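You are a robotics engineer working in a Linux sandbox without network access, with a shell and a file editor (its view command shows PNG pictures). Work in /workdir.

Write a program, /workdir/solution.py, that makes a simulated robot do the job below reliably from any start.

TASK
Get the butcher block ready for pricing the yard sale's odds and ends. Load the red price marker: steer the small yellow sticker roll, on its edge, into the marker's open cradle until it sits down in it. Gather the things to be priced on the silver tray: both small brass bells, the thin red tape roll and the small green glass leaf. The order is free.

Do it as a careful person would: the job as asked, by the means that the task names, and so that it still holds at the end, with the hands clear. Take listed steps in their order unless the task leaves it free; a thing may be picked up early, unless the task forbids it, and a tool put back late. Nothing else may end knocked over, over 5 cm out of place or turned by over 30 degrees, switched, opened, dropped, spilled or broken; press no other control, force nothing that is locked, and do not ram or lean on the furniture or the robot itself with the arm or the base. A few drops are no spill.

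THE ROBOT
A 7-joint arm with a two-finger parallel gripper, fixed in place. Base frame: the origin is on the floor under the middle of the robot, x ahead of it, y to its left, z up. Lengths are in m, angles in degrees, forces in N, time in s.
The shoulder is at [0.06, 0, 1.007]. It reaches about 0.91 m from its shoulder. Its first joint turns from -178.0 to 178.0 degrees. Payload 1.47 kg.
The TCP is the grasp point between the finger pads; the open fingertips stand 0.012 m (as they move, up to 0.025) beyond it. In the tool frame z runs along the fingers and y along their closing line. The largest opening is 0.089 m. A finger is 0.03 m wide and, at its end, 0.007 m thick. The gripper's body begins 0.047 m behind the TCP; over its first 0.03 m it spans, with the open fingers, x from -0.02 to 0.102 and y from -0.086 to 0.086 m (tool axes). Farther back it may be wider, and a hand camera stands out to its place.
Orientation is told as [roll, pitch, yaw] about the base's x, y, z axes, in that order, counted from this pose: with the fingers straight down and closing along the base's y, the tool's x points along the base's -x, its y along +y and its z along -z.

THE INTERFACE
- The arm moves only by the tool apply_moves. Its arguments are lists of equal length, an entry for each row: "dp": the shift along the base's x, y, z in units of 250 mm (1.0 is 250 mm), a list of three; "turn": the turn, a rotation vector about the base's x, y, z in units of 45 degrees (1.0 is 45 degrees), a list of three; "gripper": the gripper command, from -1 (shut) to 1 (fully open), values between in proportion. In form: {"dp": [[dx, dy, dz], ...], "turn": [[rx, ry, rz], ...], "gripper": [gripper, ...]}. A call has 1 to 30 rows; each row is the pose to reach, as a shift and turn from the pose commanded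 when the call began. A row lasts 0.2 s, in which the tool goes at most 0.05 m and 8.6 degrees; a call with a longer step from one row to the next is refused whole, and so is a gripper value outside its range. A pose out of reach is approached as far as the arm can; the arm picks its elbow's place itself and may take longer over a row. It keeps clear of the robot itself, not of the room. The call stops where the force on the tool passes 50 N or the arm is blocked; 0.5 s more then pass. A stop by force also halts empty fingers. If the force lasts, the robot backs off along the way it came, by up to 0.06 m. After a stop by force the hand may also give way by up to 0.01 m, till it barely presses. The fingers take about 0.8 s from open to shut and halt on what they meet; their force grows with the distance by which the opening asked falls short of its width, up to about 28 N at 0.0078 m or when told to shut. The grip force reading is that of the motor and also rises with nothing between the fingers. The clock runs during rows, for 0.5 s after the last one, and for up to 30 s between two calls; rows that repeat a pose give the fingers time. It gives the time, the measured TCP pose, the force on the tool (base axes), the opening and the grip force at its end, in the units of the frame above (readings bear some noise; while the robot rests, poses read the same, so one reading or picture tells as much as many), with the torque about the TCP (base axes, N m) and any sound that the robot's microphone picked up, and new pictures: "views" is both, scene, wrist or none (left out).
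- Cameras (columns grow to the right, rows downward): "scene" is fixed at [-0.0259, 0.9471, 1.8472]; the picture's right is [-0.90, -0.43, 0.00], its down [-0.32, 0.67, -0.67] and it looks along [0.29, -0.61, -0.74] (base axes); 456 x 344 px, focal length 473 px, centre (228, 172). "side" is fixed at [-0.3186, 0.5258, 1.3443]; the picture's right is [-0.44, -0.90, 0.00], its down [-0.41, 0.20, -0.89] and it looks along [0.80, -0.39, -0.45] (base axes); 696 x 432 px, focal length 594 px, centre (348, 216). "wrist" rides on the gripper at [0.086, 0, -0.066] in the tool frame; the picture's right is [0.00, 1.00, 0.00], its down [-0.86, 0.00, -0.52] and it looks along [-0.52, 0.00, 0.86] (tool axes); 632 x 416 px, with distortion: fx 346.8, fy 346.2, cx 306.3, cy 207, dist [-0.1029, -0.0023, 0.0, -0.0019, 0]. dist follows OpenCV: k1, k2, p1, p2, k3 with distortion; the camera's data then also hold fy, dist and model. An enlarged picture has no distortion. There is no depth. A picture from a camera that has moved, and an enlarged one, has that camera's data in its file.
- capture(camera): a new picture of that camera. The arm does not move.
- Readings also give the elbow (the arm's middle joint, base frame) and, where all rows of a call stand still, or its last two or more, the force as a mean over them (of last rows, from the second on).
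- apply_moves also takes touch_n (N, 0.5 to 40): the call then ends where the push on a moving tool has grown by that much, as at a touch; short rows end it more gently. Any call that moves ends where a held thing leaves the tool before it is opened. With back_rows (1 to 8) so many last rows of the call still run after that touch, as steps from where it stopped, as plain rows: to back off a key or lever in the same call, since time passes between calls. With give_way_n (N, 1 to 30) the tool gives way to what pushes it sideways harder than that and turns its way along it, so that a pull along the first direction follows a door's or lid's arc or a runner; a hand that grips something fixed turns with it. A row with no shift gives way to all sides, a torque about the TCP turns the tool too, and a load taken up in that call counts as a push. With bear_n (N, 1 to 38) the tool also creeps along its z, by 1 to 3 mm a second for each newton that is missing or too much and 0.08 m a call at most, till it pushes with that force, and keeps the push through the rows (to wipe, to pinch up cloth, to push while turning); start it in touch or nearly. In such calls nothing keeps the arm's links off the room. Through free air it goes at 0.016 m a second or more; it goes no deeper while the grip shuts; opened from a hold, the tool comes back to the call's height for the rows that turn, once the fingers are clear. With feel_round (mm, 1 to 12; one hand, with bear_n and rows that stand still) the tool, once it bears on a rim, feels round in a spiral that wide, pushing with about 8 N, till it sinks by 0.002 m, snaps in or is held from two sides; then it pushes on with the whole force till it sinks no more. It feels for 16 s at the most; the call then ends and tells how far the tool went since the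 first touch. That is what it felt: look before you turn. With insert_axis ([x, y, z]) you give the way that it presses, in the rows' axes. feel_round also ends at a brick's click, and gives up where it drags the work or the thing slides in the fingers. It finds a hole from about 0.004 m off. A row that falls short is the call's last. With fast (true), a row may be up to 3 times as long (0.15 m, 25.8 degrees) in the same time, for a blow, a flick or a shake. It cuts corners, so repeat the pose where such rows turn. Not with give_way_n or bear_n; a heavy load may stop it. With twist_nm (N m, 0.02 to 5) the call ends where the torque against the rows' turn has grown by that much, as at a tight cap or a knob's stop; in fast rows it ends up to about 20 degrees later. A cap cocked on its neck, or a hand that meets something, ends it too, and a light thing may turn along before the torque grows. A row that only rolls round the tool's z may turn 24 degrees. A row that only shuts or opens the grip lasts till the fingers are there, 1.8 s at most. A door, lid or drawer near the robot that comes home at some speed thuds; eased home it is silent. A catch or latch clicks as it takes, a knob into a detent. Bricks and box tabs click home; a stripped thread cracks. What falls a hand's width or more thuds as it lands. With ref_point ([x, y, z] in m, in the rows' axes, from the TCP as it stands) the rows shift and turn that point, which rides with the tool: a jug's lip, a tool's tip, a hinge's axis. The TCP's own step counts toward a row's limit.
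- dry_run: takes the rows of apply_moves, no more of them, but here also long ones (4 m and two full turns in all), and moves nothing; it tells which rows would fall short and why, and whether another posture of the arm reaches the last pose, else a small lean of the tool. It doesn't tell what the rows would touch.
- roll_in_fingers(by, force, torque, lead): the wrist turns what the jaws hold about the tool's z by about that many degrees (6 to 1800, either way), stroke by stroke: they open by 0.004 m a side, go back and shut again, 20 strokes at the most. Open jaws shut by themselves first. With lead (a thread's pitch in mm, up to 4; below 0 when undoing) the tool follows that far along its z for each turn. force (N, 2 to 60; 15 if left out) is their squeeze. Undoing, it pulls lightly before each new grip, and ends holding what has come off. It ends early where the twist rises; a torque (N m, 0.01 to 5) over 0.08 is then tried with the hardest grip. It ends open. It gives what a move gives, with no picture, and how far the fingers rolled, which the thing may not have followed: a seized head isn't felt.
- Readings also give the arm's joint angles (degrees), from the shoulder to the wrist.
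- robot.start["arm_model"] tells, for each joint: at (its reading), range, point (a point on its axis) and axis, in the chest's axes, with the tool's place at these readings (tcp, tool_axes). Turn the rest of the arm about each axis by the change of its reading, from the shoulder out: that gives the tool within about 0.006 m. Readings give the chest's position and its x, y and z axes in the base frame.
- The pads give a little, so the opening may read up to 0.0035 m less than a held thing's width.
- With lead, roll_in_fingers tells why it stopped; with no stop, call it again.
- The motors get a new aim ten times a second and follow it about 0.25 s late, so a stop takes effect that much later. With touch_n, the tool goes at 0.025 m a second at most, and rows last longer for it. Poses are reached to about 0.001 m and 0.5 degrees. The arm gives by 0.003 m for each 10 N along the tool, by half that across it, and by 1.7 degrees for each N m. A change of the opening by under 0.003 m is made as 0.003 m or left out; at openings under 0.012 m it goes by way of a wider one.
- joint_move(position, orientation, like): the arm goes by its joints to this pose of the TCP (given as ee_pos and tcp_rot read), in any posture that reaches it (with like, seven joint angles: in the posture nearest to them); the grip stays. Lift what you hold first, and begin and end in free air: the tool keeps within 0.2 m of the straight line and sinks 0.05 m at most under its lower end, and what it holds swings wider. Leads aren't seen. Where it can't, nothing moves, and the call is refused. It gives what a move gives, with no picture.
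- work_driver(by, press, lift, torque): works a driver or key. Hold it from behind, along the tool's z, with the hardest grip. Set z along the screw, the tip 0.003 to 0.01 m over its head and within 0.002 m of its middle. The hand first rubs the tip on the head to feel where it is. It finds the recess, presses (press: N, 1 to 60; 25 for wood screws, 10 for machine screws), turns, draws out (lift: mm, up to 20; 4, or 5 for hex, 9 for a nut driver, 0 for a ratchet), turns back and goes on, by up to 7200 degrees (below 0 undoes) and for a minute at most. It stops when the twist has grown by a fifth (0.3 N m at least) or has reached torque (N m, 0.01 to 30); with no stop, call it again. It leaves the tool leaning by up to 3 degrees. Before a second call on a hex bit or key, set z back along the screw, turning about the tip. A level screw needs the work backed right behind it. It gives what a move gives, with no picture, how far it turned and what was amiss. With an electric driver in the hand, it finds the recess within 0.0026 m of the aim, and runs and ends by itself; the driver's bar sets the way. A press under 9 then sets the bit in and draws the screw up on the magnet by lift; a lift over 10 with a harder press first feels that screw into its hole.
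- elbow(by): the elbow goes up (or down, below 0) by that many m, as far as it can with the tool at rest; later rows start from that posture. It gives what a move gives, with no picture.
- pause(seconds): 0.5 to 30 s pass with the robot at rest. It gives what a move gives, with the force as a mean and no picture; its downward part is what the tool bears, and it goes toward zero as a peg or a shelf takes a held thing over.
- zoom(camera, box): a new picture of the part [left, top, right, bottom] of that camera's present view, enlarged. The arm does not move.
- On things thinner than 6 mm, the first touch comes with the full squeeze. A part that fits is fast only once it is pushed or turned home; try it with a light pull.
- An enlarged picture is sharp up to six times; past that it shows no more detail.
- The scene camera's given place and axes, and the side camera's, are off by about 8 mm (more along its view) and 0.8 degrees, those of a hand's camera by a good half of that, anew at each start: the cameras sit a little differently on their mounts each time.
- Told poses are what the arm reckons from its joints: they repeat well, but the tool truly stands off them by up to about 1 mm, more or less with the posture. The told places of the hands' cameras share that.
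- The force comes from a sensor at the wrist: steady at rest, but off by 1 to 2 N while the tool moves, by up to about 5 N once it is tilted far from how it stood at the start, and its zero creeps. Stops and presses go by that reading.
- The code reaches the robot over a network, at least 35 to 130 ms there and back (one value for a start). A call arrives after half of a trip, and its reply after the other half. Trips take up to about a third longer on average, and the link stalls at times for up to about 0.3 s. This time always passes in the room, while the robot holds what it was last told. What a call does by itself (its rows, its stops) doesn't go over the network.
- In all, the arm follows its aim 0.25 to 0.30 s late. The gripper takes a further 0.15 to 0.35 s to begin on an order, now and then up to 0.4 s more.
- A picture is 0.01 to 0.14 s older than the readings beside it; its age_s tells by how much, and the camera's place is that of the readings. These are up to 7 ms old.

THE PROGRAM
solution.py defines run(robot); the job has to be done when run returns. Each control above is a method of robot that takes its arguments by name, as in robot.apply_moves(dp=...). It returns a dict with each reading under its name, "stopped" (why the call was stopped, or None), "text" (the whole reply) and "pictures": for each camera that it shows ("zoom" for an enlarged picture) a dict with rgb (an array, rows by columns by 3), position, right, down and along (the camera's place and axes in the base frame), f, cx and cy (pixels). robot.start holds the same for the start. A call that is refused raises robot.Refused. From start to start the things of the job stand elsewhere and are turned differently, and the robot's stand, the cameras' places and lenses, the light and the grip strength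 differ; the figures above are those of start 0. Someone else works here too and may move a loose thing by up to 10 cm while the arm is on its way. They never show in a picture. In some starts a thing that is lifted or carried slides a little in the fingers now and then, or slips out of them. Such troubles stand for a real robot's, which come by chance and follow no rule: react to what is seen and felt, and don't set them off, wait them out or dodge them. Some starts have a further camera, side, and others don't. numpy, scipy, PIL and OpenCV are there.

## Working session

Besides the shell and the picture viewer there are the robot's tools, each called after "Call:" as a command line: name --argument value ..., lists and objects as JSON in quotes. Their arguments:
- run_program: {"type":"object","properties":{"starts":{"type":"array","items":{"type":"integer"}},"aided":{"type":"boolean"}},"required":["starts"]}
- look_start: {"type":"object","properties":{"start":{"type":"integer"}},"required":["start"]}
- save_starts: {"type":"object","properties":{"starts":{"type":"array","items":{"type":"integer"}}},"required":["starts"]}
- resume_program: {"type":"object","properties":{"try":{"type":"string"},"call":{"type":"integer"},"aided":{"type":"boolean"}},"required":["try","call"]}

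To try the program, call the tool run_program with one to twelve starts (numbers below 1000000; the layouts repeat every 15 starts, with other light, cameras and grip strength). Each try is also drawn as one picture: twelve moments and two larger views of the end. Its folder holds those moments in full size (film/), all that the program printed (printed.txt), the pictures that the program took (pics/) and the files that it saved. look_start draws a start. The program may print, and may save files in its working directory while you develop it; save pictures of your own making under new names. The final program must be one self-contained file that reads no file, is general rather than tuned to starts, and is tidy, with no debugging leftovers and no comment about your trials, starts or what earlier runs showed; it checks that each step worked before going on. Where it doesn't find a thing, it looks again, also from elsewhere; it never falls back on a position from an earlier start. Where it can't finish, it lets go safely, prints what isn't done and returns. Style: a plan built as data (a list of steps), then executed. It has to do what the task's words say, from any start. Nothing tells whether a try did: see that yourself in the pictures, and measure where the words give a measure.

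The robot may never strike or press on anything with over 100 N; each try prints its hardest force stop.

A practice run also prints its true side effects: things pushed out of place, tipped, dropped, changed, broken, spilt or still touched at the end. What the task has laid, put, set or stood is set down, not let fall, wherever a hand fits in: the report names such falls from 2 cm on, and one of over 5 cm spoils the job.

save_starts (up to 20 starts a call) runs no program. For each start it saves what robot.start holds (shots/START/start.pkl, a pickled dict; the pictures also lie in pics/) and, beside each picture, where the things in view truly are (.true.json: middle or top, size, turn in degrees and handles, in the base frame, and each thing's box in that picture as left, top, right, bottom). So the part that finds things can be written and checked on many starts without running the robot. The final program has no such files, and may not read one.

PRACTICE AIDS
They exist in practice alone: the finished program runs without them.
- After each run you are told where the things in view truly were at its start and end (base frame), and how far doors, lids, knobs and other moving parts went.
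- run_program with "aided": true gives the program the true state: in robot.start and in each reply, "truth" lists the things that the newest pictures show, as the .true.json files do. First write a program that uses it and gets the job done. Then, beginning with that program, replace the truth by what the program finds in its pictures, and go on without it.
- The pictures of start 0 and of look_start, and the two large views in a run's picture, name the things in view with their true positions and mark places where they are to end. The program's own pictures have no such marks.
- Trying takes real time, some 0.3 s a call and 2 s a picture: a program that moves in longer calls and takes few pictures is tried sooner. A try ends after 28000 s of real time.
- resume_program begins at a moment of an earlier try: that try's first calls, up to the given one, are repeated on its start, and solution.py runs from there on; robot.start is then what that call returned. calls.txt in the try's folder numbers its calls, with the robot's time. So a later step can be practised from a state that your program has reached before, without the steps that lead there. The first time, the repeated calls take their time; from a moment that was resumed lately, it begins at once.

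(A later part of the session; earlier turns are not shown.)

View /workdir/start0/pics/000_scene.png

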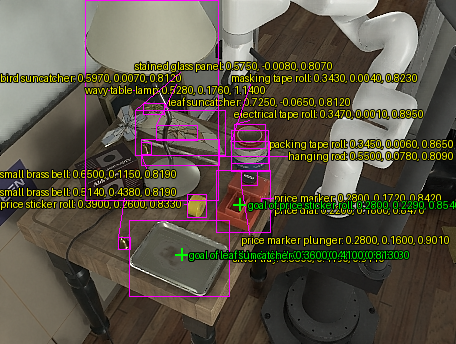

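View /workdir/start0/pics/000_wrist.png

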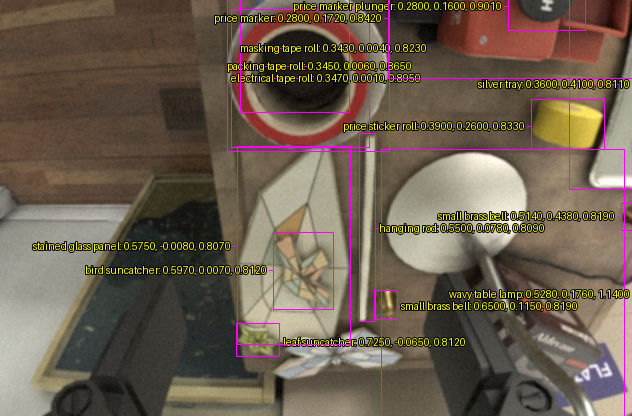

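View /workdir/start0/pics/000_side.png

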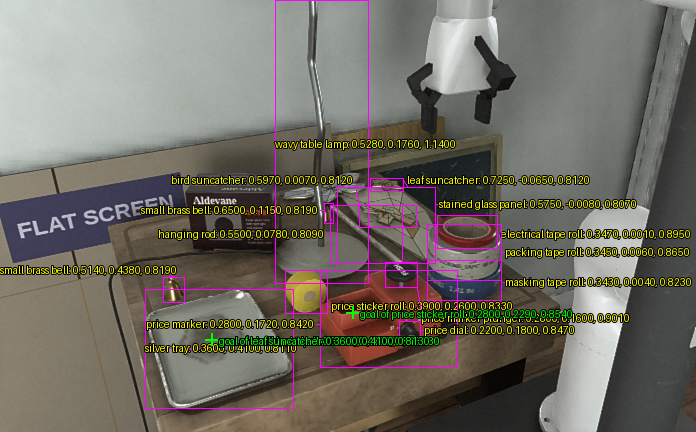

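```bash
cd /workdir && cat mont.py kin.py t2.py && ls runs/005_start0/pics | grep png | tr '\n' ' ' && cat shots/0/*.true.json | head -c 200; ls shots/0 shots/0/pics; python3 -c "
import json,glob
for f in sorted(glob.glob('shots/0/**/*true.json',recursive=True))[:1]:
    for t in json.load(open(f)) if isinstance(json.load(open(f)),list) else json.load(open(f)).items(): print(t)
"
```

```text
import sys,cv2,glob,numpy as np
run=glob.glob(f'runs/{sys.argv[1]}_*')[0]; cols=int(sys.argv[2]); W=int(sys.argv[3]); H=W*416//632
ims=[]
for n in sys.argv[4:]:
    f=sorted(glob.glob(f'{run}/pics/{n}*.png'))[-1]; im=cv2.imread(f); k=min(W/im.shape[1],H/im.shape[0]); im=cv2.resize(im,None,fx=k,fy=k,interpolation=cv2.INTER_AREA)
    o=np.zeros((H,W,3),np.uint8); o[:im.shape[0],:im.shape[1]]=im[:H,:W]; cv2.putText(o,n,(4,18),0,0.6,(0,255,255),2); ims.append(o)
while len(ims)%cols: ims.append(np.zeros_like(ims[0]))
cv2.imwrite('v/a.png',np.vstack([np.hstack(ims[j:j+cols]) for j in range(0,len(ims),cols)]))
import numpy as np
from scipy.spatial.transform import Rotation as Rot
MDH=[(0,0,0),(-90,0,0),(90,0,0.293),(90,0.0525,0),(90,0.0775,0.3425),(90,0,0),(-90,0.076,0.097)]
def frames(q,sh=(0.06,0,1.007)):
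    q=np.array(q,float); q[3]=180-q[3]
    T=np.eye(4); T[:3,3]=sh; out=[]
    for (al,a,d),th in zip(MDH,np.radians(q)):
        ca,sa=np.cos(np.radians(al)),np.sin(np.radians(al)); c,s=np.cos(th),np.sin(th)
        T=T@np.array([[c,-s,0,a],[s*ca,c*ca,-sa,-sa*d],[s*sa,c*sa,ca,ca*d],[0,0,0,1]])
        out.append(T)
    t=np.eye(4); t[2,3]=0.1498
    out.append(T@t)
    return out
def proj(c,P):
    d=np.asarray(P,float)-c['position']; z=d@np.array(c['along']); x=d@np.array(c['right'])/z; y=d@np.array(c['down'])/z
    if c.get('dist') is not None:
        k1,k2,p1,p2,k3=c['dist']; r2=x*x+y*y; k=1+k1*r2+k2*r2*r2+k3*r2**3
        x,y=x*k+2*p1*x*y+p2*(r2+2*x*x), y*k+p1*(r2+2*y*y)+2*p2*x*y
    return np.stack([c['cx']+c['f']*x,c['cy']+c.get('fy',c['f'])*y],-1)
import time,pickle,json
exec(open('src/00_head.py').read()+open('src/10_arm.py').read())
np.set_printoptions(precision=3,suppress=True,linewidth=170)
def truth(i):
    d={}
    for c in ['scene','wrist','side']:
        for t in json.load(open(f'shots/{i}/pics/000_{c}.true.json'))['things']:
            if 'centre' in t or 'top' in t:
                p=t.get('centre',t.get('top')); d.setdefault(t['name'],{})[tuple(p)]=t.get('yaw')
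    return {k:[(np.array(p),y) for p,y in v.items()] for k,v in d.items()}
def solids(T):
    p,y=T['wavy table lamp'][0]; R=turn(UP,y)
    b=p+R@[0.121,0.115,0]; m,my=T['price marker plunger'][0][0],y
    return [Cone(p,0.805,1.3,0.028),Cone(p,1.262,1.48,0.152,0.06),Cone(p,0.805,0.825,0.085),Block(b,y+62,0.15,0.085,0.805,0.92),Cone(T['electrical tape roll'][0][0],0.805,0.901,0.06),
      Block(m+R@[0,-0.012,0],y,0.1,0.1,0.805,0.88),Cone(m,0.805,0.906,0.024),Block(m+R@[0,0.06,0],y,0.1,0.1,0.805,0.855)]
if __name__=='__main__':
  rng=np.random.default_rng(0)
  for i in [0,2,3,4,6,9,11,14]:
    s=pickle.load(open(f'shots/{i}/start.pkl','rb')); T=truth(i); S=solids(T); q=np.array(s['joint angles'])
    print('== start',i,'gap',Space(S,0.84,arm_balls(0.0888)).gaps(q), len(arm_balls(0.08)))
    tray=T['silver tray'][0][0]
    for name,p,z,w in [('bell',T['small brass bell'][0][0],0.83,0.055),('tray',tray,0.83,0.055),('bell',T['small brass bell'][1][0],0.83,0.055),('tray',tray,0.83,0.055),('leaf',T['leaf suncatcher'][0][0],0.83,0.08),('tray',tray,0.83,0.055),('roll',T['price sticker roll'][0][0],0.865,0.055)]:
        t0=time.time()
        G=np.array([hand_pose([p[0],p[1],z],yaw,lean) for yaw in range(0,360,20) for lean in [0] for sw in range(5)]); sw=np.tile([-60,-30,0,30,60.],len(G)//5)
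        H=G.copy(); H[:,2,3]+=0.08
        J,ok=postures(H,sw); free=Space(S,0.84,arm_balls(w)); low=Space(S,0.7,arm_balls(w))
        J,G,H=J[ok],G[ok],H[ok]; g=np.minimum(free.gaps(J),low.glide_gaps(J,G)[0])
        c=np.linalg.norm((J-q)*JOINT_COST,axis=1)+400*tightness(g); k=np.argmin(c); t1=time.time()
        path=find_path(free,q,J[k],rng)
        P=[q]+path if path else []
        print(name,p[:2],'n',ok.sum(),'best %.3f chosen %.3f'%(g.max(),g[k]),np.round(J[k]),'yaw %.0f'%bearing(-G[k,:2,0]),'hops',[round(float(free.hop_gap(a,b)),3) for a,b in zip(P,P[1:])],'t %.1f %.1f'%(t1-t0,time.time()-t1))
        q=J[k]
000_scene.png 000_side.png 000_wrist.png 001_zoom.png 019_wrist.png 020_zoom.png 024_zoom.png 025_zoom.png 027_wrist.png 028_zoom.png 032_wrist.png 033_zoom.png 034_zoom.png 035_zoom.png 037_zoom.png 038_zoom.png 042_wrist.png 043_zoom.png 044_zoom.png 045_zoom.png 051_wrist.png 052_zoom.png 056_zoom.png 057_zoom.png 059_wrist.png 060_zoom.png 065_wrist.png 066_zoom.png 073_wrist.png 074_zoom.png 080_wrist.png 081_zoom.png 085_zoom.png 086_zoom.png 088_wrist.png 089_zoom.png 093_wrist.png 094_zoom.png 100_wrist.png 101_zoom.png 116_wrist.png 117_zoom.png 121_zoom.png 122_zoom.png 124_wrist.png 125_zoom.png 138_wrist.png 139_zoom.png 145_wrist.png 146_zoom.png 159_wrist.png 160_zoom.png 163_wrist.png 164_zoom.png 166_wrist.png 167_zoom.png 169_wrist.png 170_zoom.png 184_wrist.png 185_zoom.png 191_wrist.png 192_zoom.png 193_scene.png 194_zoom.png 195_zoom.png shots/0:
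pics
start.pkl

shots/0/pics:
000_scene.json
000_scene.png
000_scene.true.json
000_side.json
000_side.png
000_side.true.json
000_wrist.json
000_wrist.png
000_wrist.true.json
('time_s', 0.0)
('things', [{'name': 'price sticker roll', 'centre': [0.39, 0.26, 0.833], 'size': [0.03, 0.057, 0.057], 'yaw': 0.0, 'tilt': 0, 'foot_top_z': [0.805, 0.862], 'box': [187, 194, 206, 217]}, {'name': 'price marker cradle', 'top': [0.28, 0.229, 0.854], 'size': [0.034, 0.06], 'yaw': 0.0}, {'name': 'electrical tape roll', 'centre': [0.347, 0.001, 0.895], 'size': [0.092, 0.088, 0.012], 'yaw': 0.0, 'tilt': 0, 'foot_top_z': [0.889, 0.901], 'box': [234, 124, 265, 148]}, {'name': 'silver tray', 'centre': [0.36, 0.41, 0.811], 'size': [0.22, 0.16, 0.012], 'yaw': 0.0, 'tilt': 0, 'foot_top_z': [0.805, 0.817], 'box': [129, 220, 229, 296]}, {'name': 'small brass bell', 'centre': [0.514, 0.438, 0.819], 'size': [0.032, 0.032, 0.028], 'yaw': 42.0, 'tilt': 0, 'foot_top_z': [0.805, 0.833], 'box': [118, 237, 130, 249]}, {'name': 'small brass bell', 'centre': [0.65, 0.115, 0.819], 'size': [0.032, 0.032, 0.028], 'yaw': 14.0, 'tilt': 0, 'foot_top_z': [0.805, 0.833], 'box': [141, 142, 151, 154]}, {'name': 'leaf suncatcher', 'centre': [0.725, -0.065, 0.812], 'size': [0.08, 0.052, 0.005], 'yaw': 30.0, 'tilt': 0, 'foot_top_z': [0.81, 0.815], 'box': [143, 103, 164, 114]}, {'name': 'packing tape roll', 'centre': [0.345, 0.006, 0.865], 'size': [0.112, 0.107, 0.048], 'yaw': 40.0, 'tilt': 0, 'foot_top_z': [0.841, 0.889], 'box': [231, 130, 268, 163]}, {'name': 'wavy table lamp', 'centre': [0.528, 0.176, 1.14], 'size': [0.293, 0.293, 0.668], 'yaw': 0.0, 'tilt': 1, 'foot_top_z': [0.803, 1.478], 'box': [85, 0, 218, 200]}, {'name': 'masking tape roll', 'centre': [0.343, 0.004, 0.823], 'size': [0.116, 0.11, 0.036], 'yaw': 0.0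, 'tilt': 0, 'foot_top_z': [0.805, 0.841], 'box': [231, 141, 269, 171]}, {'name': 'price marker plunger', 'centre': [0.28, 0.16, 0.901], 'handles': [[0.28, 0.16, 0.905]], 'moves': 'slides', 'axis': [0.0, 0.0, -1.0], 'now': -0.0, 'shut_open': [0.0, 0.014], 'box': [241, 171, 257, 185]}, {'name': 'price marker', 'centre': [0.28, 0.172, 0.842], 'size': [0.1, 0.184, 0.075], 'yaw': 0.0, 'tilt': 0, 'foot_top_z': [0.805, 0.88], 'box': [216, 170, 270, 232]}, {'name': 'hanging rod', 'centre': [0.55, 0.078, 0.809], 'size': [0.27, 0.009, 0.009], 'yaw': 3.0, 'tilt': 0, 'foot_top_z': [0.805, 0.814], 'box': [141, 139, 219, 165]}, {'name': 'bird suncatcher', 'centre': [0.597, 0.007, 0.812], 'size': [0.13, 0.065, 0.005], 'yaw': 20.0, 'tilt': 0, 'foot_top_z': [0.81, 0.815], 'box': [156, 125, 197, 140]}, {'name': 'price dial', 'centre': [0.22, 0.18, 0.847], 'handles': [[0.217, 0.18, 0.847]], 'moves': 'turns', 'axis': [1.0, 0.0, 0.0], 'pivot': [0.229, 0.18, 0.847], 'now': 0.0, 'shut_open': [0.0, 140.0], 'box': [261, 198, 270, 208]}, {'name': 'stained glass panel', 'centre': [0.575, -0.008, 0.807], 'size': [0.32, 0.137, 0.005], 'yaw': -4.0, 'tilt': 0, 'foot_top_z': [0.805, 0.81], 'box': [135, 110, 225, 155]}])cat: 'shots/0/*.true.json': No such file or directory
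```

```bash
cd /workdir && cat runs/005_start0/printed.txt | cut -c1-230
```

```text
   #2 apply t1.4 [0.3115, -0.0264, 1.0653] [0.0, -0.1, 0.0] F [0.1, 0.4, -0.3] w 0.0888 0.0 [71, -71, -37, 134, -36, 108, -136]   
   #3 apply t3.1 [0.3119, -0.0263, 1.0654] [-0.1, 0.0, 0.0] F [0.3, 0.5, 0.1] w 0.0749 0.1 [71, -70, -37, 134, -36, 108, -136]   mean force: [0.31, 0.56, 0.04]
0.075 0.689189189189189 0.0749
   #4 apply t4.5 [0.3119, -0.0263, 1.0654] [-0.1, 0.0, 0.0] F [0.3, 0.6, -0.1] w 0.06 0.1 [71, -70, -37, 134, -36, 108, -136]   mean force: [0.28, 0.52, 0.04]
0.06 0.3513513513513513 0.06
   #5 apply t6.0 [0.3119, -0.0263, 1.0654] [-0.1, 0.0, 0.0] F [0.3, 0.5, 0.1] w 0.0448 0.0 [71, -70, -37, 134, -36, 108, -136]   mean force: [0.28, 0.51, 0.06]
0.045 0.013513513513513375 0.0448
   #6 apply t7.5 [0.3119, -0.0263, 1.0654] [-0.1, 0.0, 0.0] F [0.2, 0.5, 0.0] w 0.0301 0.2 [71, -70, -37, 134, -36, 108, -136]   mean force: [0.29, 0.51, 0.04]
0.03 -0.32432432432432434 0.0301
   #7 apply t8.9 [0.3119, -0.0263, 1.0654] [-0.1, 0.0, 0.0] F [0.4, 0.5, 0.0] w 0.0147 0.1 [71, -70, -37, 134, -36, 108, -136]   mean force: [0.32, 0.55, 0.06]
0.015 -0.6621621621621622 0.0147
   #8 apply t10.4 [0.3119, -0.0263, 1.0654] [-0.1, 0.0, 0.0] F [0.2, 0.4, 0.0] w 0.0 22.1 [71, -70, -37, 134, -36, 108, -136]   mean force: [0.31, 0.55, 0.01]
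0.0 -1.0 0.0
   #9 apply t12.3 [0.3119, -0.0263, 1.0654] [-0.1, 0.0, 0.0] F [0.3, 0.5, 0.0] w 0.0605 0.1 [71, -70, -37, 134, -36, 108, -136]   mean force: [0.29, 0.54, 0.0]
0.06 0.3513513513513513 0.0605
   #10 apply t13.8 [0.3119, -0.0263, 1.0654] [-0.1, 0.0, 0.0] F [0.3, 0.4, 0.0] w 0.0504 0.1 [71, -70, -37, 134, -36, 108, -136]   mean force: [0.28, 0.56, 0.02]
reach gap 0.0038203550471214605 [ 38.2317  -8.4168   0.002  128.5767   0.0003  59.8402 -51.7665]
   #11 joint t15.5 [0.2299, 0.1061, 1.122] [0.0, 7.8, 3.4] F [0.6, 0.4, -0.5] w 0.0504 0.0 [72, -52, -22, 127, -11, 108, -127] dev 1.0  
   #12 joint t17.1 [0.2714, 0.2127, 1.06] [-2.7, -1.6, -36.6] F [-0.1, 0.7, -0.7] w 0.0504 0.0 [63, -34, -12, 131, -8, 85, -89] dev 2.6  
   #13 joint t18.7 [0.3081, 0.2837, 0.9492] [0.0, -4.2, -73.8] F [0.2, 0.7, -0.8] w 0.0504 0.2 [52, -15, -1, 135, -4, 62, -53] dev 2.5  
   #14 joint t19.9 [0.3907, 0.2596, 0.9524] [-0.1, -0.2, -89.9] F [0.3, -0.1, -0.6] w 0.0504 0.1 [37, -8, 1, 128, 0, 60, -52] dev 1.2  
   #15 apply t20.7 [0.3894, 0.2604, 0.9523] [0.3, 0.1, -90.0] F [0.5, 0.1, -0.4] w 0.0504 0.0 [38, -9, 1, 129, 0, 59, -52]   
   #18 apply t24.9 [0.3898, 0.2604, 0.8731] [-0.2, -0.1, -90.0] F [0.4, 0.5, -0.2] w 0.0504 0.2 [37, -2, 1, 135, 0, 46, -52]   
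   #19 apply t26.5 [0.3898, 0.2604, 0.8732] [-0.1, -0.1, -90.0] F [0.4, 0.5, -0.1] w 0.0301 28.1 [37, -2, 1, 135, 0, 46, -52]   mean force: [0.28, 0.54, -0.05]
   #22 apply t28.0 [0.39, 0.2594, 0.9527] [-0.2, -0.2, -90.0] F [0.5, 0.6, -0.6] w 0.0301 28.3 [37, -8, 1, 128, 0, 60, -52]   
reach gap 0.014999936440416431 [ 46.1415 -29.1319   0.0062 147.4141   0.0034  61.7177 -43.8547]
   #25 joint t29.8 [0.2794, 0.2291, 0.9475] [-0.2, -0.2, -89.9] F [0.4, 0.5, -0.7] w 0.0301 28.2 [47, -29, 0, 147, 0, 62, -44] dev 0.9  
   #26 apply t30.6 [0.2799, 0.2293, 0.9482] [0.3, 0.1, -90.0] F [0.6, 0.7, -1.0] w 0.0301 27.7 [47, -29, 0, 148, 0, 62, -44]   
   #31 apply t33.9 [0.2807, 0.2288, 0.9226] [0.2, 0.0, -90.0] F [0.1, 0.2, 0.4] w 0.0301 27.7 [46, -27, 0, 150, 0, 57, -44]  stopped in row 11: the force on the tool changed by as much as was asked; the commanded pose now lies on 
   #34 apply t35.8 [0.2807, 0.2288, 0.9226] [0.2, 0.0, -90.0] F [0.2, 0.4, -0.3] w 0.0448 0.0 [46, -27, 0, 150, 0, 57, -44]   mean force: [0.23, 0.38, -0.29]
   #35 apply t36.9 [0.2795, 0.2285, 0.9676] [0.0, 0.0, -90.0] F [0.5, 0.6, -0.5] w 0.0448 0.0 [46, -30, 0, 145, 0, 65, -44]   
   #40 apply t38.8 [0.2795, 0.2285, 0.9677] [-0.1, -0.1, -90.0] F [0.4, 0.6, -0.7] w 0.0347 0.0 [46, -30, 0, 145, 0, 66, -44]   mean force: [0.5, 0.55, -0.6]
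reach gap 0.03825859347782472 [ 39.2019 -48.3    -24.4516 147.3027 -18.3579  78.8923 -13.9698]
   #41 joint t40.3 [0.2787, 0.1014, 1.0189] [-0.2, -1.8, -114.1] F [0.4, 0.3, -0.6] w 0.0347 0.0 [44, -49, -13, 146, -10, 84, -29] dev 2.4  
   #42 joint t41.6 [0.3225, 0.0299, 0.9967] [-0.1, -0.3, -140.0] F [0.5, 0.7, -0.6] w 0.0347 0.1 [37, -47, -23, 147, -17, 79, -15] dev 3.2  
   #43 apply t42.4 [0.3226, 0.0302, 0.9972] [0.1, 0.3, -140.0] F [0.4, 0.3, -0.7] w 0.0347 0.0 [37, -48, -23, 148, -17, 78, -15]   
   #46 apply t46.6 [0.3227, 0.0301, 0.9169] [0.1, 0.2, -140.0] F [0.8, 0.4, -0.4] w 0.0347 0.1 [35, -45, -27, 159, -21, 64, -15]   
   #47 apply t48.0 [0.3226, 0.0301, 0.9168] [0.0, 0.2, -140.0] F [0.8, 0.5, -0.5] w 0.0157 28.0 [35, -45, -27, 159, -21, 64, -15]   mean force: [0.72, 0.47, -0.44]
   #50 apply t49.4 [0.3225, 0.0304, 0.9676] [0.0, -0.1, -139.9] F [0.3, 0.5, -0.9] w 0.0157 28.0 [37, -47, -24, 152, -18, 74, -15]   
reach gap 0.026999573536045013 [ 59.035   -0.5767  -0.0059 128.4258   0.2502  52.1197 -81.1244]
   #53 joint t51.9 [0.253, 0.2315, 1.0291] [0.2, -2.5, -126.8] F [0.6, 0.4, -0.8] w 0.0157 28.0 [55, -33, -4, 136, -2, 79, -1] dev 3.3  
   #54 joint t55.1 [0.2878, 0.38, 0.9052] [-0.1, 0.4, -40.1] F [0.6, 0.4, -1.2] w 0.0157 27.9 [58, -1, 0, 128, 0, 52, -81] dev 0.8  
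   #55 apply t56.0 [0.2881, 0.3814, 0.9051] [0.3, 0.2, -40.1] F [0.5, 0.5, -0.7] w 0.0157 27.8 [58, -1, 0, 129, 0, 52, -81]   
   #58 apply t59.3 [0.2867, 0.3808, 0.8461] [-0.1, 0.1, -39.9] F [0.7, 0.8, -0.8] w 0.0157 27.9 [58, 5, 1, 132, 0, 42, -81]   
   #59 apply t61.5 [0.2873, 0.3814, 0.8374] [0.0, 0.1, -39.9] F [0.7, 0.2, -0.1] w 0.0157 27.6 [58, 6, 1, 133, 0, 41, -81]  stopped in row 8: the force on the tool changed by as much as was asked; the commanded pose now lies on th
down stopped in row 8: the force on the tool changed by as much as was asked; the commanded pose now lies on the row's line, as far along as the tool got dz 0.0026000000000000467
   #60 apply t63.2 [0.2874, 0.3809, 0.8374] [0.0, 0.1, -39.9] F [0.4, 0.3, -0.7] w 0.0296 0.0 [58, 6, 1, 133, 0, 41, -81]   mean force: [0.51, 0.27, -0.57]
   #61 apply t64.5 [0.2879, 0.3809, 0.9052] [0.1, 0.1, -39.9] F [0.5, 0.4, 0.0] w 0.0296 0.1 [57, -1, 2, 128, 0, 52, -81]   
   #64 apply t66.6 [0.2879, 0.3807, 0.905] [0.0, 0.1, -39.9] F [0.4, 0.3, -0.2] w 0.0496 0.1 [57, -1, 2, 128, 0, 52, -81]   mean force: [0.38, 0.3, -0.11]
reach gap 0.014218885295161203 [ 67.1168  39.2391 -33.1955  78.5726  21.842   68.5687 -73.0884]
   #65 joint t68.8 [0.408, 0.415, 0.9018] [-3.4, 3.4, -61.4] F [0.7, 0.9, -0.6] w 0.0496 0.1 [62, 19, -15, 104, 11, 60, -77] dev 0.6  
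   #66 joint t70.2 [0.5144, 0.4375, 0.9018] [-0.2, -0.1, -75.1] F [0.7, 0.5, -0.5] w 0.0496 0.1 [65, 38, -30, 78, 19, 68, -72] dev 5.2  
   #67 apply t71.8 [0.513, 0.4389, 0.9005] [0.4, 0.1, -75.0] F [0.0, 0.7, -0.6] w 0.0496 0.0 [65, 38, -30, 79, 19, 67, -72]   
   #70 apply t75.5 [0.5146, 0.4373, 0.8315] [-0.1, 0.0, -75.0] F [0.3, 0.6, -0.2] w 0.0496 0.0 [64, 42, -27, 83, 21, 59, -73]   
   #71 apply t77.2 [0.5146, 0.4373, 0.8315] [-0.1, 0.0, -75.0] F [0.2, 0.4, -0.3] w 0.0291 28.0 [64, 42, -27, 83, 21, 59, -73]   mean force: [0.16, 0.46, -0.28]
   #74 apply t78.7 [0.5133, 0.4381, 0.9005] [-0.1, 0.0, -75.0] F [0.3, 0.4, -1.1] w 0.0291 28.2 [65, 38, -29, 79, 19, 68, -72]   
reach gap 0.028280442281938725 [ 54.0495  19.632    0.0027 102.2179   0.0373  58.2447 -70.9676]
   #77 joint t80.5 [0.3849, 0.4498, 0.9035] [0.1, -0.2, -55.0] F [-0.1, 1.0, -1.5] w 0.0291 27.8 [52, 20, 2, 102, -1, 58, -70] dev 2.9  
   #78 apply t81.4 [0.3866, 0.4495, 0.9035] [-0.2, 0.2, -55.0] F [0.7, 0.6, -0.9] w 0.0291 28.3 [52, 20, 2, 102, 0, 58, -71]   
   #81 apply t84.6 [0.3858, 0.4494, 0.8456] [-0.2, 0.2, -55.0] F [0.2, 0.8, -0.8] w 0.0291 27.5 [52, 24, 2, 106, -1, 50, -70]   
   #82 apply t87.1 [0.3862, 0.4498, 0.8366] [-0.2, 0.2, -55.0] F [0.5, 0.8, -0.1] w 0.0291 27.8 [52, 25, 2, 106, -1, 49, -70]  stopped in row 9: the force on the tool changed by as much as was asked; the commanded pose now lies on
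down stopped in row 9: the force on the tool changed by as much as was asked; the commanded pose now lies on the row's line, as far along as the tool got dz 0.0030999999999999917
   #83 apply t88.8 [0.3862, 0.4499, 0.8366] [-0.3, -0.3, -55.0] F [0.6, 0.8, -0.2] w 0.0429 0.1 [52, 25, 2, 106, -2, 49, -70]   mean force: [0.58, 0.77, -0.21]
   #84 apply t90.0 [0.3853, 0.4492, 0.9035] [0.1, 0.1, -55.0] F [0.4, 1.0, -0.4] w 0.0429 0.0 [51, 19, 3, 103, -1, 58, -70]   
   #87 apply t91.6 [0.3855, 0.4492, 0.9037] [0.1, 0.1, -55.0] F [0.4, 0.9, -0.5] w 0.0499 0.0 [51, 19, 3, 103, -1, 58, -70]   mean force: [0.43, 0.92, -0.43]
reach gap 0.028221506123278225 [  -9.3279   56.1457   32.7145   48.1095  -13.0018   95.8128 -135.6578]
   #88 joint t93.9 [0.291, 0.4144, 0.9427] [0.3, 11.5, -51.0] F [0.7, 0.9, -0.3] w 0.0499 0.1 [49, 0, 8, 123, 13, 54, -80] dev 0.6  
   #89 joint t95.2 [0.3565, 0.2903, 0.9381] [0.0, 3.3, -45.3] F [0.8, 0.8, -0.5] w 0.0499 0.1 [36, -8, 6, 131, 5, 58, -95] dev 0.5  
   #90 joint t97.2 [0.434, 0.0871, 0.9094] [-0.1, -5.9, -46.9] F [0.4, 0.9, -0.4] w 0.0499 0.1 [23, -14, -7, 142, -9, 49, -111] dev 1.5  
   #91 joint t98.5 [0.5166, 0.0113, 0.8962] [-0.3, 0.9, -71.4] F [0.6, 0.5, -0.2] w 0.0499 0.1 [16, 3, -15, 126, 2, 52, -109] dev 20.2  
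   #92 joint t99.7 [0.5772, -0.0292, 0.9184] [-0.3, -0.9, -88.6] F [0.7, 0.4, -0.3] w 0.0499 0.1 [3, 12, -6, 110, 0, 58, -95] dev 0.8  
   #93 joint t101.7 [0.6267, -0.0814, 0.9361] [-0.1, -0.1, -106.4] F [0.2, 1.0, -0.5] w 0.0499 0.0 [-11, 21, 3, 94, -1, 64, -81] dev 0.4  
   #94 joint t103.8 [0.6612, -0.0289, 0.9022] [-0.2, 5.2, -31.6] F [0.8, 0.9, -0.3] w 0.0499 0.0 [-20, 34, 22, 82, -10, 71, -145] dev 1.9  
   #95 joint t104.9 [0.6922, -0.0335, 0.905] [0.1, 5.7, -39.1] F [0.2, 0.6, -0.5] w 0.0499 0.1 [-21, 43, 26, 69, -14, 76, -137] dev 0.5  
   #96 joint t106.2 [0.6735, 0.1016, 0.9007] [-0.2, 19.9, -30.1] F [0.8, 1.1, -1.0] w 0.0499 0.0 [-8, 56, 29, 48, -11, 96, -136] dev 4.5  
   #97 apply t107.1 [0.6726, 0.1014, 0.9005] [0.2, 20.3, -30.0] F [0.9, 0.6, -0.5] w 0.0499 0.0 [-8, 56, 30, 48, -10, 96, -137]   
   #100 apply t110.9 [0.654, 0.1126, 0.8393] [-0.2, 19.9, -30.2] F [0.5, 0.9, 0.0] w 0.0499 0.1 [-13, 53, 32, 66, -12, 82, -135]  stopped in row 3: the force on the tool changed by as much as was asked; the commanded pose now lies
   #101 apply t112.6 [0.6546, 0.1128, 0.8414] [-0.3, 19.7, -29.8] F [0.2, 0.3, 3.1] w 0.0237 27.6 [-12, 53, 32, 65, -12, 83, -135]   mean force: [0.5, 0.46, 1.84]
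   #104 apply t114.3 [0.6719, 0.1015, 0.8984] [0.2, 20.0, -30.1] F [1.0, 0.4, -1.0] w 0.0237 27.7 [-10, 55, 32, 50, -12, 94, -136]   
reach gap 0.03101299545941298 [ 49.991    8.7588   0.0617 123.4215   0.7235  28.1224  -0.7806]
   #107 joint t117.8 [0.6936, 0.0246, 0.912] [0.0, 11.3, -55.8] F [0.8, 0.6, -1.5] w 0.0237 28.4 [-20, 46, 32, 65, -12, 80, -117] dev 1.2  
   #108 joint t119.2 [0.6497, -0.0177, 0.9304] [0.5, 6.7, -60.4] F [0.5, 1.1, -1.0] w 0.0221 27.5 [-28, 31, 32, 85, -10, 71, -116] dev 0.9  
   #109 joint t120.5 [0.5862, -0.0664, 0.9276] [-0.2, 1.6, -67.0] F [0.5, 0.6, -0.4] w 0.0221 27.7 [-36, 16, 31, 106, -8, 62, -115] dev 0.6  
   #110 joint t122.6 [0.5205, -0.1035, 0.923] [-0.2, -5.1, -49.6] F [0.5, 0.3, -0.8] w 0.0221 28.0 [-34, 1, 23, 125, -5, 51, -139] dev 3.6  
   #111 joint t123.9 [0.4878, 0.0311, 0.9135] [-0.7, -5.3, -49.7] F [1.1, 0.5, -1.1] w 0.0221 27.9 [-11, -6, 17, 133, -4, 50, -122] dev 0.5  
   #112 joint t125.3 [0.4201, 0.1361, 0.9012] [-0.2, -5.5, -50.3] F [0.4, 0.3, -0.7] w 0.0221 28.0 [13, -12, 10, 142, -4, 49, -104] dev 1.2  
   #113 joint t127.4 [0.3898, 0.1637, 0.9102] [0.2, -5.7, -106.0] F [0.6, 0.7, -0.4] w 0.0221 28.3 [25, -12, 4, 139, -4, 57, -43] dev 1.0  
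   #114 joint t129.8 [0.3855, 0.3593, 0.923] [0.1, 8.6, -129.9] F [0.6, 0.6, -0.9] w 0.0221 27.7 [47, 0, 1, 127, 0, 44, -3] dev 7.0  
   #115 joint t131.1 [0.4176, 0.4269, 0.909] [-0.3, 19.6, -129.8] F [0.2, 0.7, -0.9] w 0.0221 28.4 [47, 9, 3, 123, 0, 28, 0] dev 3.8  
   #116 apply t131.9 [0.4173, 0.427, 0.9101] [-0.4, 19.7, -129.9] F [0.4, 0.1, -0.6] w 0.0221 27.5 [47, 9, 3, 123, 0, 28, 0]   
   #119 apply t136.1 [0.4314, 0.4473, 0.8547] [-0.3, 19.6, -129.9] F [0.7, 0.8, -0.8] w 0.0221 27.5 [48, 18, 3, 120, -1, 22, 1]   
   #120 apply t137.9 [0.4318, 0.4466, 0.849] [-0.3, 19.7, -129.9] F [0.5, 0.3, 0.3] w 0.0221 28.1 [48, 19, 3, 120, -1, 21, 1]  stopped in row 6: the force on the tool changed by as much as was asked; the commanded pose now lies on
down stopped in row 6: the force on the tool changed by as much as was asked; the commanded pose now lies on the row's line, as far along as the tool got dz 0.005599999999999938
   #121 apply t139.6 [0.4318, 0.4466, 0.849] [-0.3, 19.6, -129.9] F [0.5, 0.2, -0.1] w 0.0355 0.0 [48, 19, 3, 120, -1, 21, 1]   mean force: [0.52, 0.3, 0.01]
   #122 apply t141.7 [0.418, 0.4278, 0.9094] [-0.3, 20.0, -129.6] F [0.4, 0.7, -0.2] w 0.036 0.0 [46, 9, 4, 124, 0, 28, 0]   
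   #125 apply t144.4 [0.4169, 0.4273, 0.9096] [-0.3, 20.0, -129.6] F [0.9, 0.5, -0.4] w 0.0749 0.1 [47, 9, 4, 124, 0, 28, 0]   mean force: [0.52, 0.79, -0.25]
reach gap 0.07034221878535937 [-23.8096  48.2264  33.072   61.0603 -24.6853  77.0232 -24.4646]
   #126 joint t146.6 [0.3916, 0.3768, 0.9255] [2.4, 12.5, -103.0] F [0.5, 0.4, -0.2] w 0.0749 0.0 [42, 1, 5, 127, 6, 40, -34] dev 23.8  
   #127 joint t148.2 [0.3559, 0.327, 0.9275] [0.2, 5.6, -75.8] F [0.4, 0.7, -0.5] w 0.0749 0.0 [6, -6, 39, 130, 11, 52, -66] dev 2.8  
   #128 joint t149.5 [0.404, 0.1706, 0.9053] [0.1, 10.0, -105.0] F [0.7, 0.5, -0.2] w 0.0749 0.1 [4, -17, 18, 146, 18, 45, -65] dev 1.2  
   #129 joint t151.0 [0.38, -0.0496, 0.9864] [0.1, 6.1, -97.9] F [0.6, 0.9, -0.2] w 0.0749 0.0 [-18, -29, 4, 141, 9, 69, -99] dev 1.9  
   #130 joint t153.5 [0.5548, -0.0439, 0.9138] [0.1, 9.2, -169.9] F [0.2, 0.4, 0.2] w 0.0749 0.2 [-16, 3, 10, 126, 3, 43, -18] dev 3.3  
   #131 joint t154.9 [0.6502, -0.0498, 0.9186] [1.2, 3.5, -161.0] F [0.2, 0.3, -0.4] w 0.0749 0.1 [-21, 24, 19, 96, -9, 58, -18] dev 1.8  
   #132 joint t156.4 [0.7151, -0.1115, 0.9073] [0.1, 0.7, -161.0] F [0.6, 0.9, 0.4] w 0.0749 0.0 [-26, 46, 28, 66, -20, 73, -19] dev 2.1  
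   #133 joint t157.4 [0.7254, -0.0654, 0.9142] [0.2, 0.0, -149.9] F [0.4, 0.6, 0.1] w 0.0749 0.0 [-22, 47, 30, 61, -22, 76, -26] dev 5.0  
   #134 apply t158.2 [0.7252, -0.0646, 0.9143] [-0.3, 0.1, -150.0] F [0.8, 0.7, 0.0] w 0.0749 0.1 [-22, 48, 30, 61, -22, 77, -26]   
   #137 apply t162.4 [0.7246, -0.0645, 0.8344] [0.1, 0.0, -150.0] F [0.6, 1.0, -0.6] w 0.0749 0.0 [-24, 51, 30, 69, -25, 66, -23]   
   #140 apply t165.3 [0.725, -0.0641, 0.8375] [0.2, -0.2, -149.9] F [1.0, 1.2, 5.3] w 0.0 21.9 [-23, 51, 30, 68, -25, 67, -23]   mean force: [0.62, 0.88, 3.38]
   #143 apply t166.9 [0.7244, -0.0652, 0.8994] [0.1, 0.1, -150.0] F [0.7, 0.7, -0.1] w 0.0 22.9 [-23, 48, 30, 64, -23, 74, -25]  stopped in row 3: the held thing left the tool; the commanded pose is now the measured one stopped in
reach gap 0.0332207850524872 [ 105.0188   25.7675  -64.876   111.1364   26.8965   59.9302 -121.7278]
   #146 joint t169.9 [0.6271, -0.0757, 0.9294] [3.0, -5.0, -144.6] F [0.5, 1.0, -0.1] w 0.0 22.9 [-16, 23, 13, 93, -11, 67, -35] dev 1.0  
   #147 joint t171.4 [0.4985, -0.1101, 0.9425] [-0.1, -1.1, -148.6] F [0.8, 0.8, -0.6] w 0.0 22.3 [-13, -1, -1, 122, -1, 60, -45] dev 4.1  
   #148 joint t172.7 [0.4612, 0.0085, 0.9268] [1.3, -3.2, -105.6] F [0.5, 0.7, -0.1] w 0.0 23.0 [2, -10, 1, 135, -4, 55, -69] dev 0.4  
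   #149 joint t174.1 [0.3969, 0.0962, 0.9043] [0.0, -6.2, -62.5] F [0.3, 0.6, -0.3] w 0.0 22.4 [16, -19, 3, 148, -7, 51, -94] dev 0.3  
   #150 joint t175.4 [0.3978, 0.207, 0.9206] [1.3, 1.2, -66.2] F [1.7, 1.1, 0.2] w 0.0 22.8 [41, -12, -10, 138, -1, 52, -82] dev 1.2  
   #151 joint t176.7 [0.3731, 0.3135, 0.9337] [0.0, 5.8, -70.7] F [0.8, 0.9, 0.1] w 0.0 22.2 [65, -5, -22, 128, 4, 54, -69] dev 3.8  
   #152 joint t178.6 [0.3751, 0.3623, 0.9171] [-1.7, 3.5, -68.3] F [0.5, 0.8, -0.4] w 0.0 22.6 [74, 6, -27, 120, 8, 56, -69] dev 5.5  
   #153 joint t179.8 [0.3697, 0.4159, 0.908] [-0.1, -0.9, -64.8] F [0.1, 0.6, -0.6] w 0.0 22.7 [87, 16, -37, 111, 10, 58, -69] dev 6.4  
   #154 joint t181.3 [0.4249, 0.3734, 0.9116] [0.0, 0.3, -43.3] F [0.7, 0.4, -0.2] w 0.0 22.8 [96, 22, -56, 110, 21, 60, -106] dev 7.5  
   #155 joint t182.6 [0.4111, 0.3789, 0.9048] [0.3, -0.2, -29.6] F [0.5, 0.5, 0.0] w 0.0 22.3 [102, 23, -60, 112, 23, 58, -119] dev 7.9  
   #156 apply t184.3 [0.411, 0.3797, 0.9038] [0.3, -0.2, -30.2] F [0.4, 0.8, 0.1] w 0.0 22.7 [102, 23, -60, 112, 23, 58, -119]   
   #159 apply t187.5 [0.4113, 0.3797, 0.8473] [0.2, -0.2, -29.8] F [0.4, 0.9, -0.2] w 0.0 22.4 [96, 28, -54, 114, 28, 52, -123]   
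   #160 apply t190.4 [0.4113, 0.3796, 0.8337] [0.2, -0.2, -29.8] F [0.6, 0.6, -0.4] w 0.0 22.2 [96, 30, -53, 115, 31, 50, -124]  stopped in row 11: the force on the tool changed by as much as was asked; the commanded pose now lies
down stopped in row 11: the force on the tool changed by as much as was asked; the commanded pose now lies on the row's line, as far along as the tool got dz -0.0008000000000000229
   #161 apply t191.9 [0.4113, 0.3798, 0.8346] [0.2, -0.2, -29.8] F [2.0, 0.8, 2.3] w 0.0136 0.0 [96, 30, -54, 115, 31, 50, -124]   mean force: [1.33, 1.0, 1.17]
   #162 apply t193.1 [0.4104, 0.3792, 0.9032] [0.1, -0.2, -30.2] F [0.6, 0.4, -0.5] w 0.0141 0.0 [101, 23, -60, 112, 23, 58, -119]   
real time 576
```

```bash
cd /workdir && python3 mont.py 005 2 632 159 160 163 164 166 167 && cp v/a.png v/b.png && python3 mont.py 005 2 632 032 033 037 038 042 043 044 045
```

```text
(no output)
```

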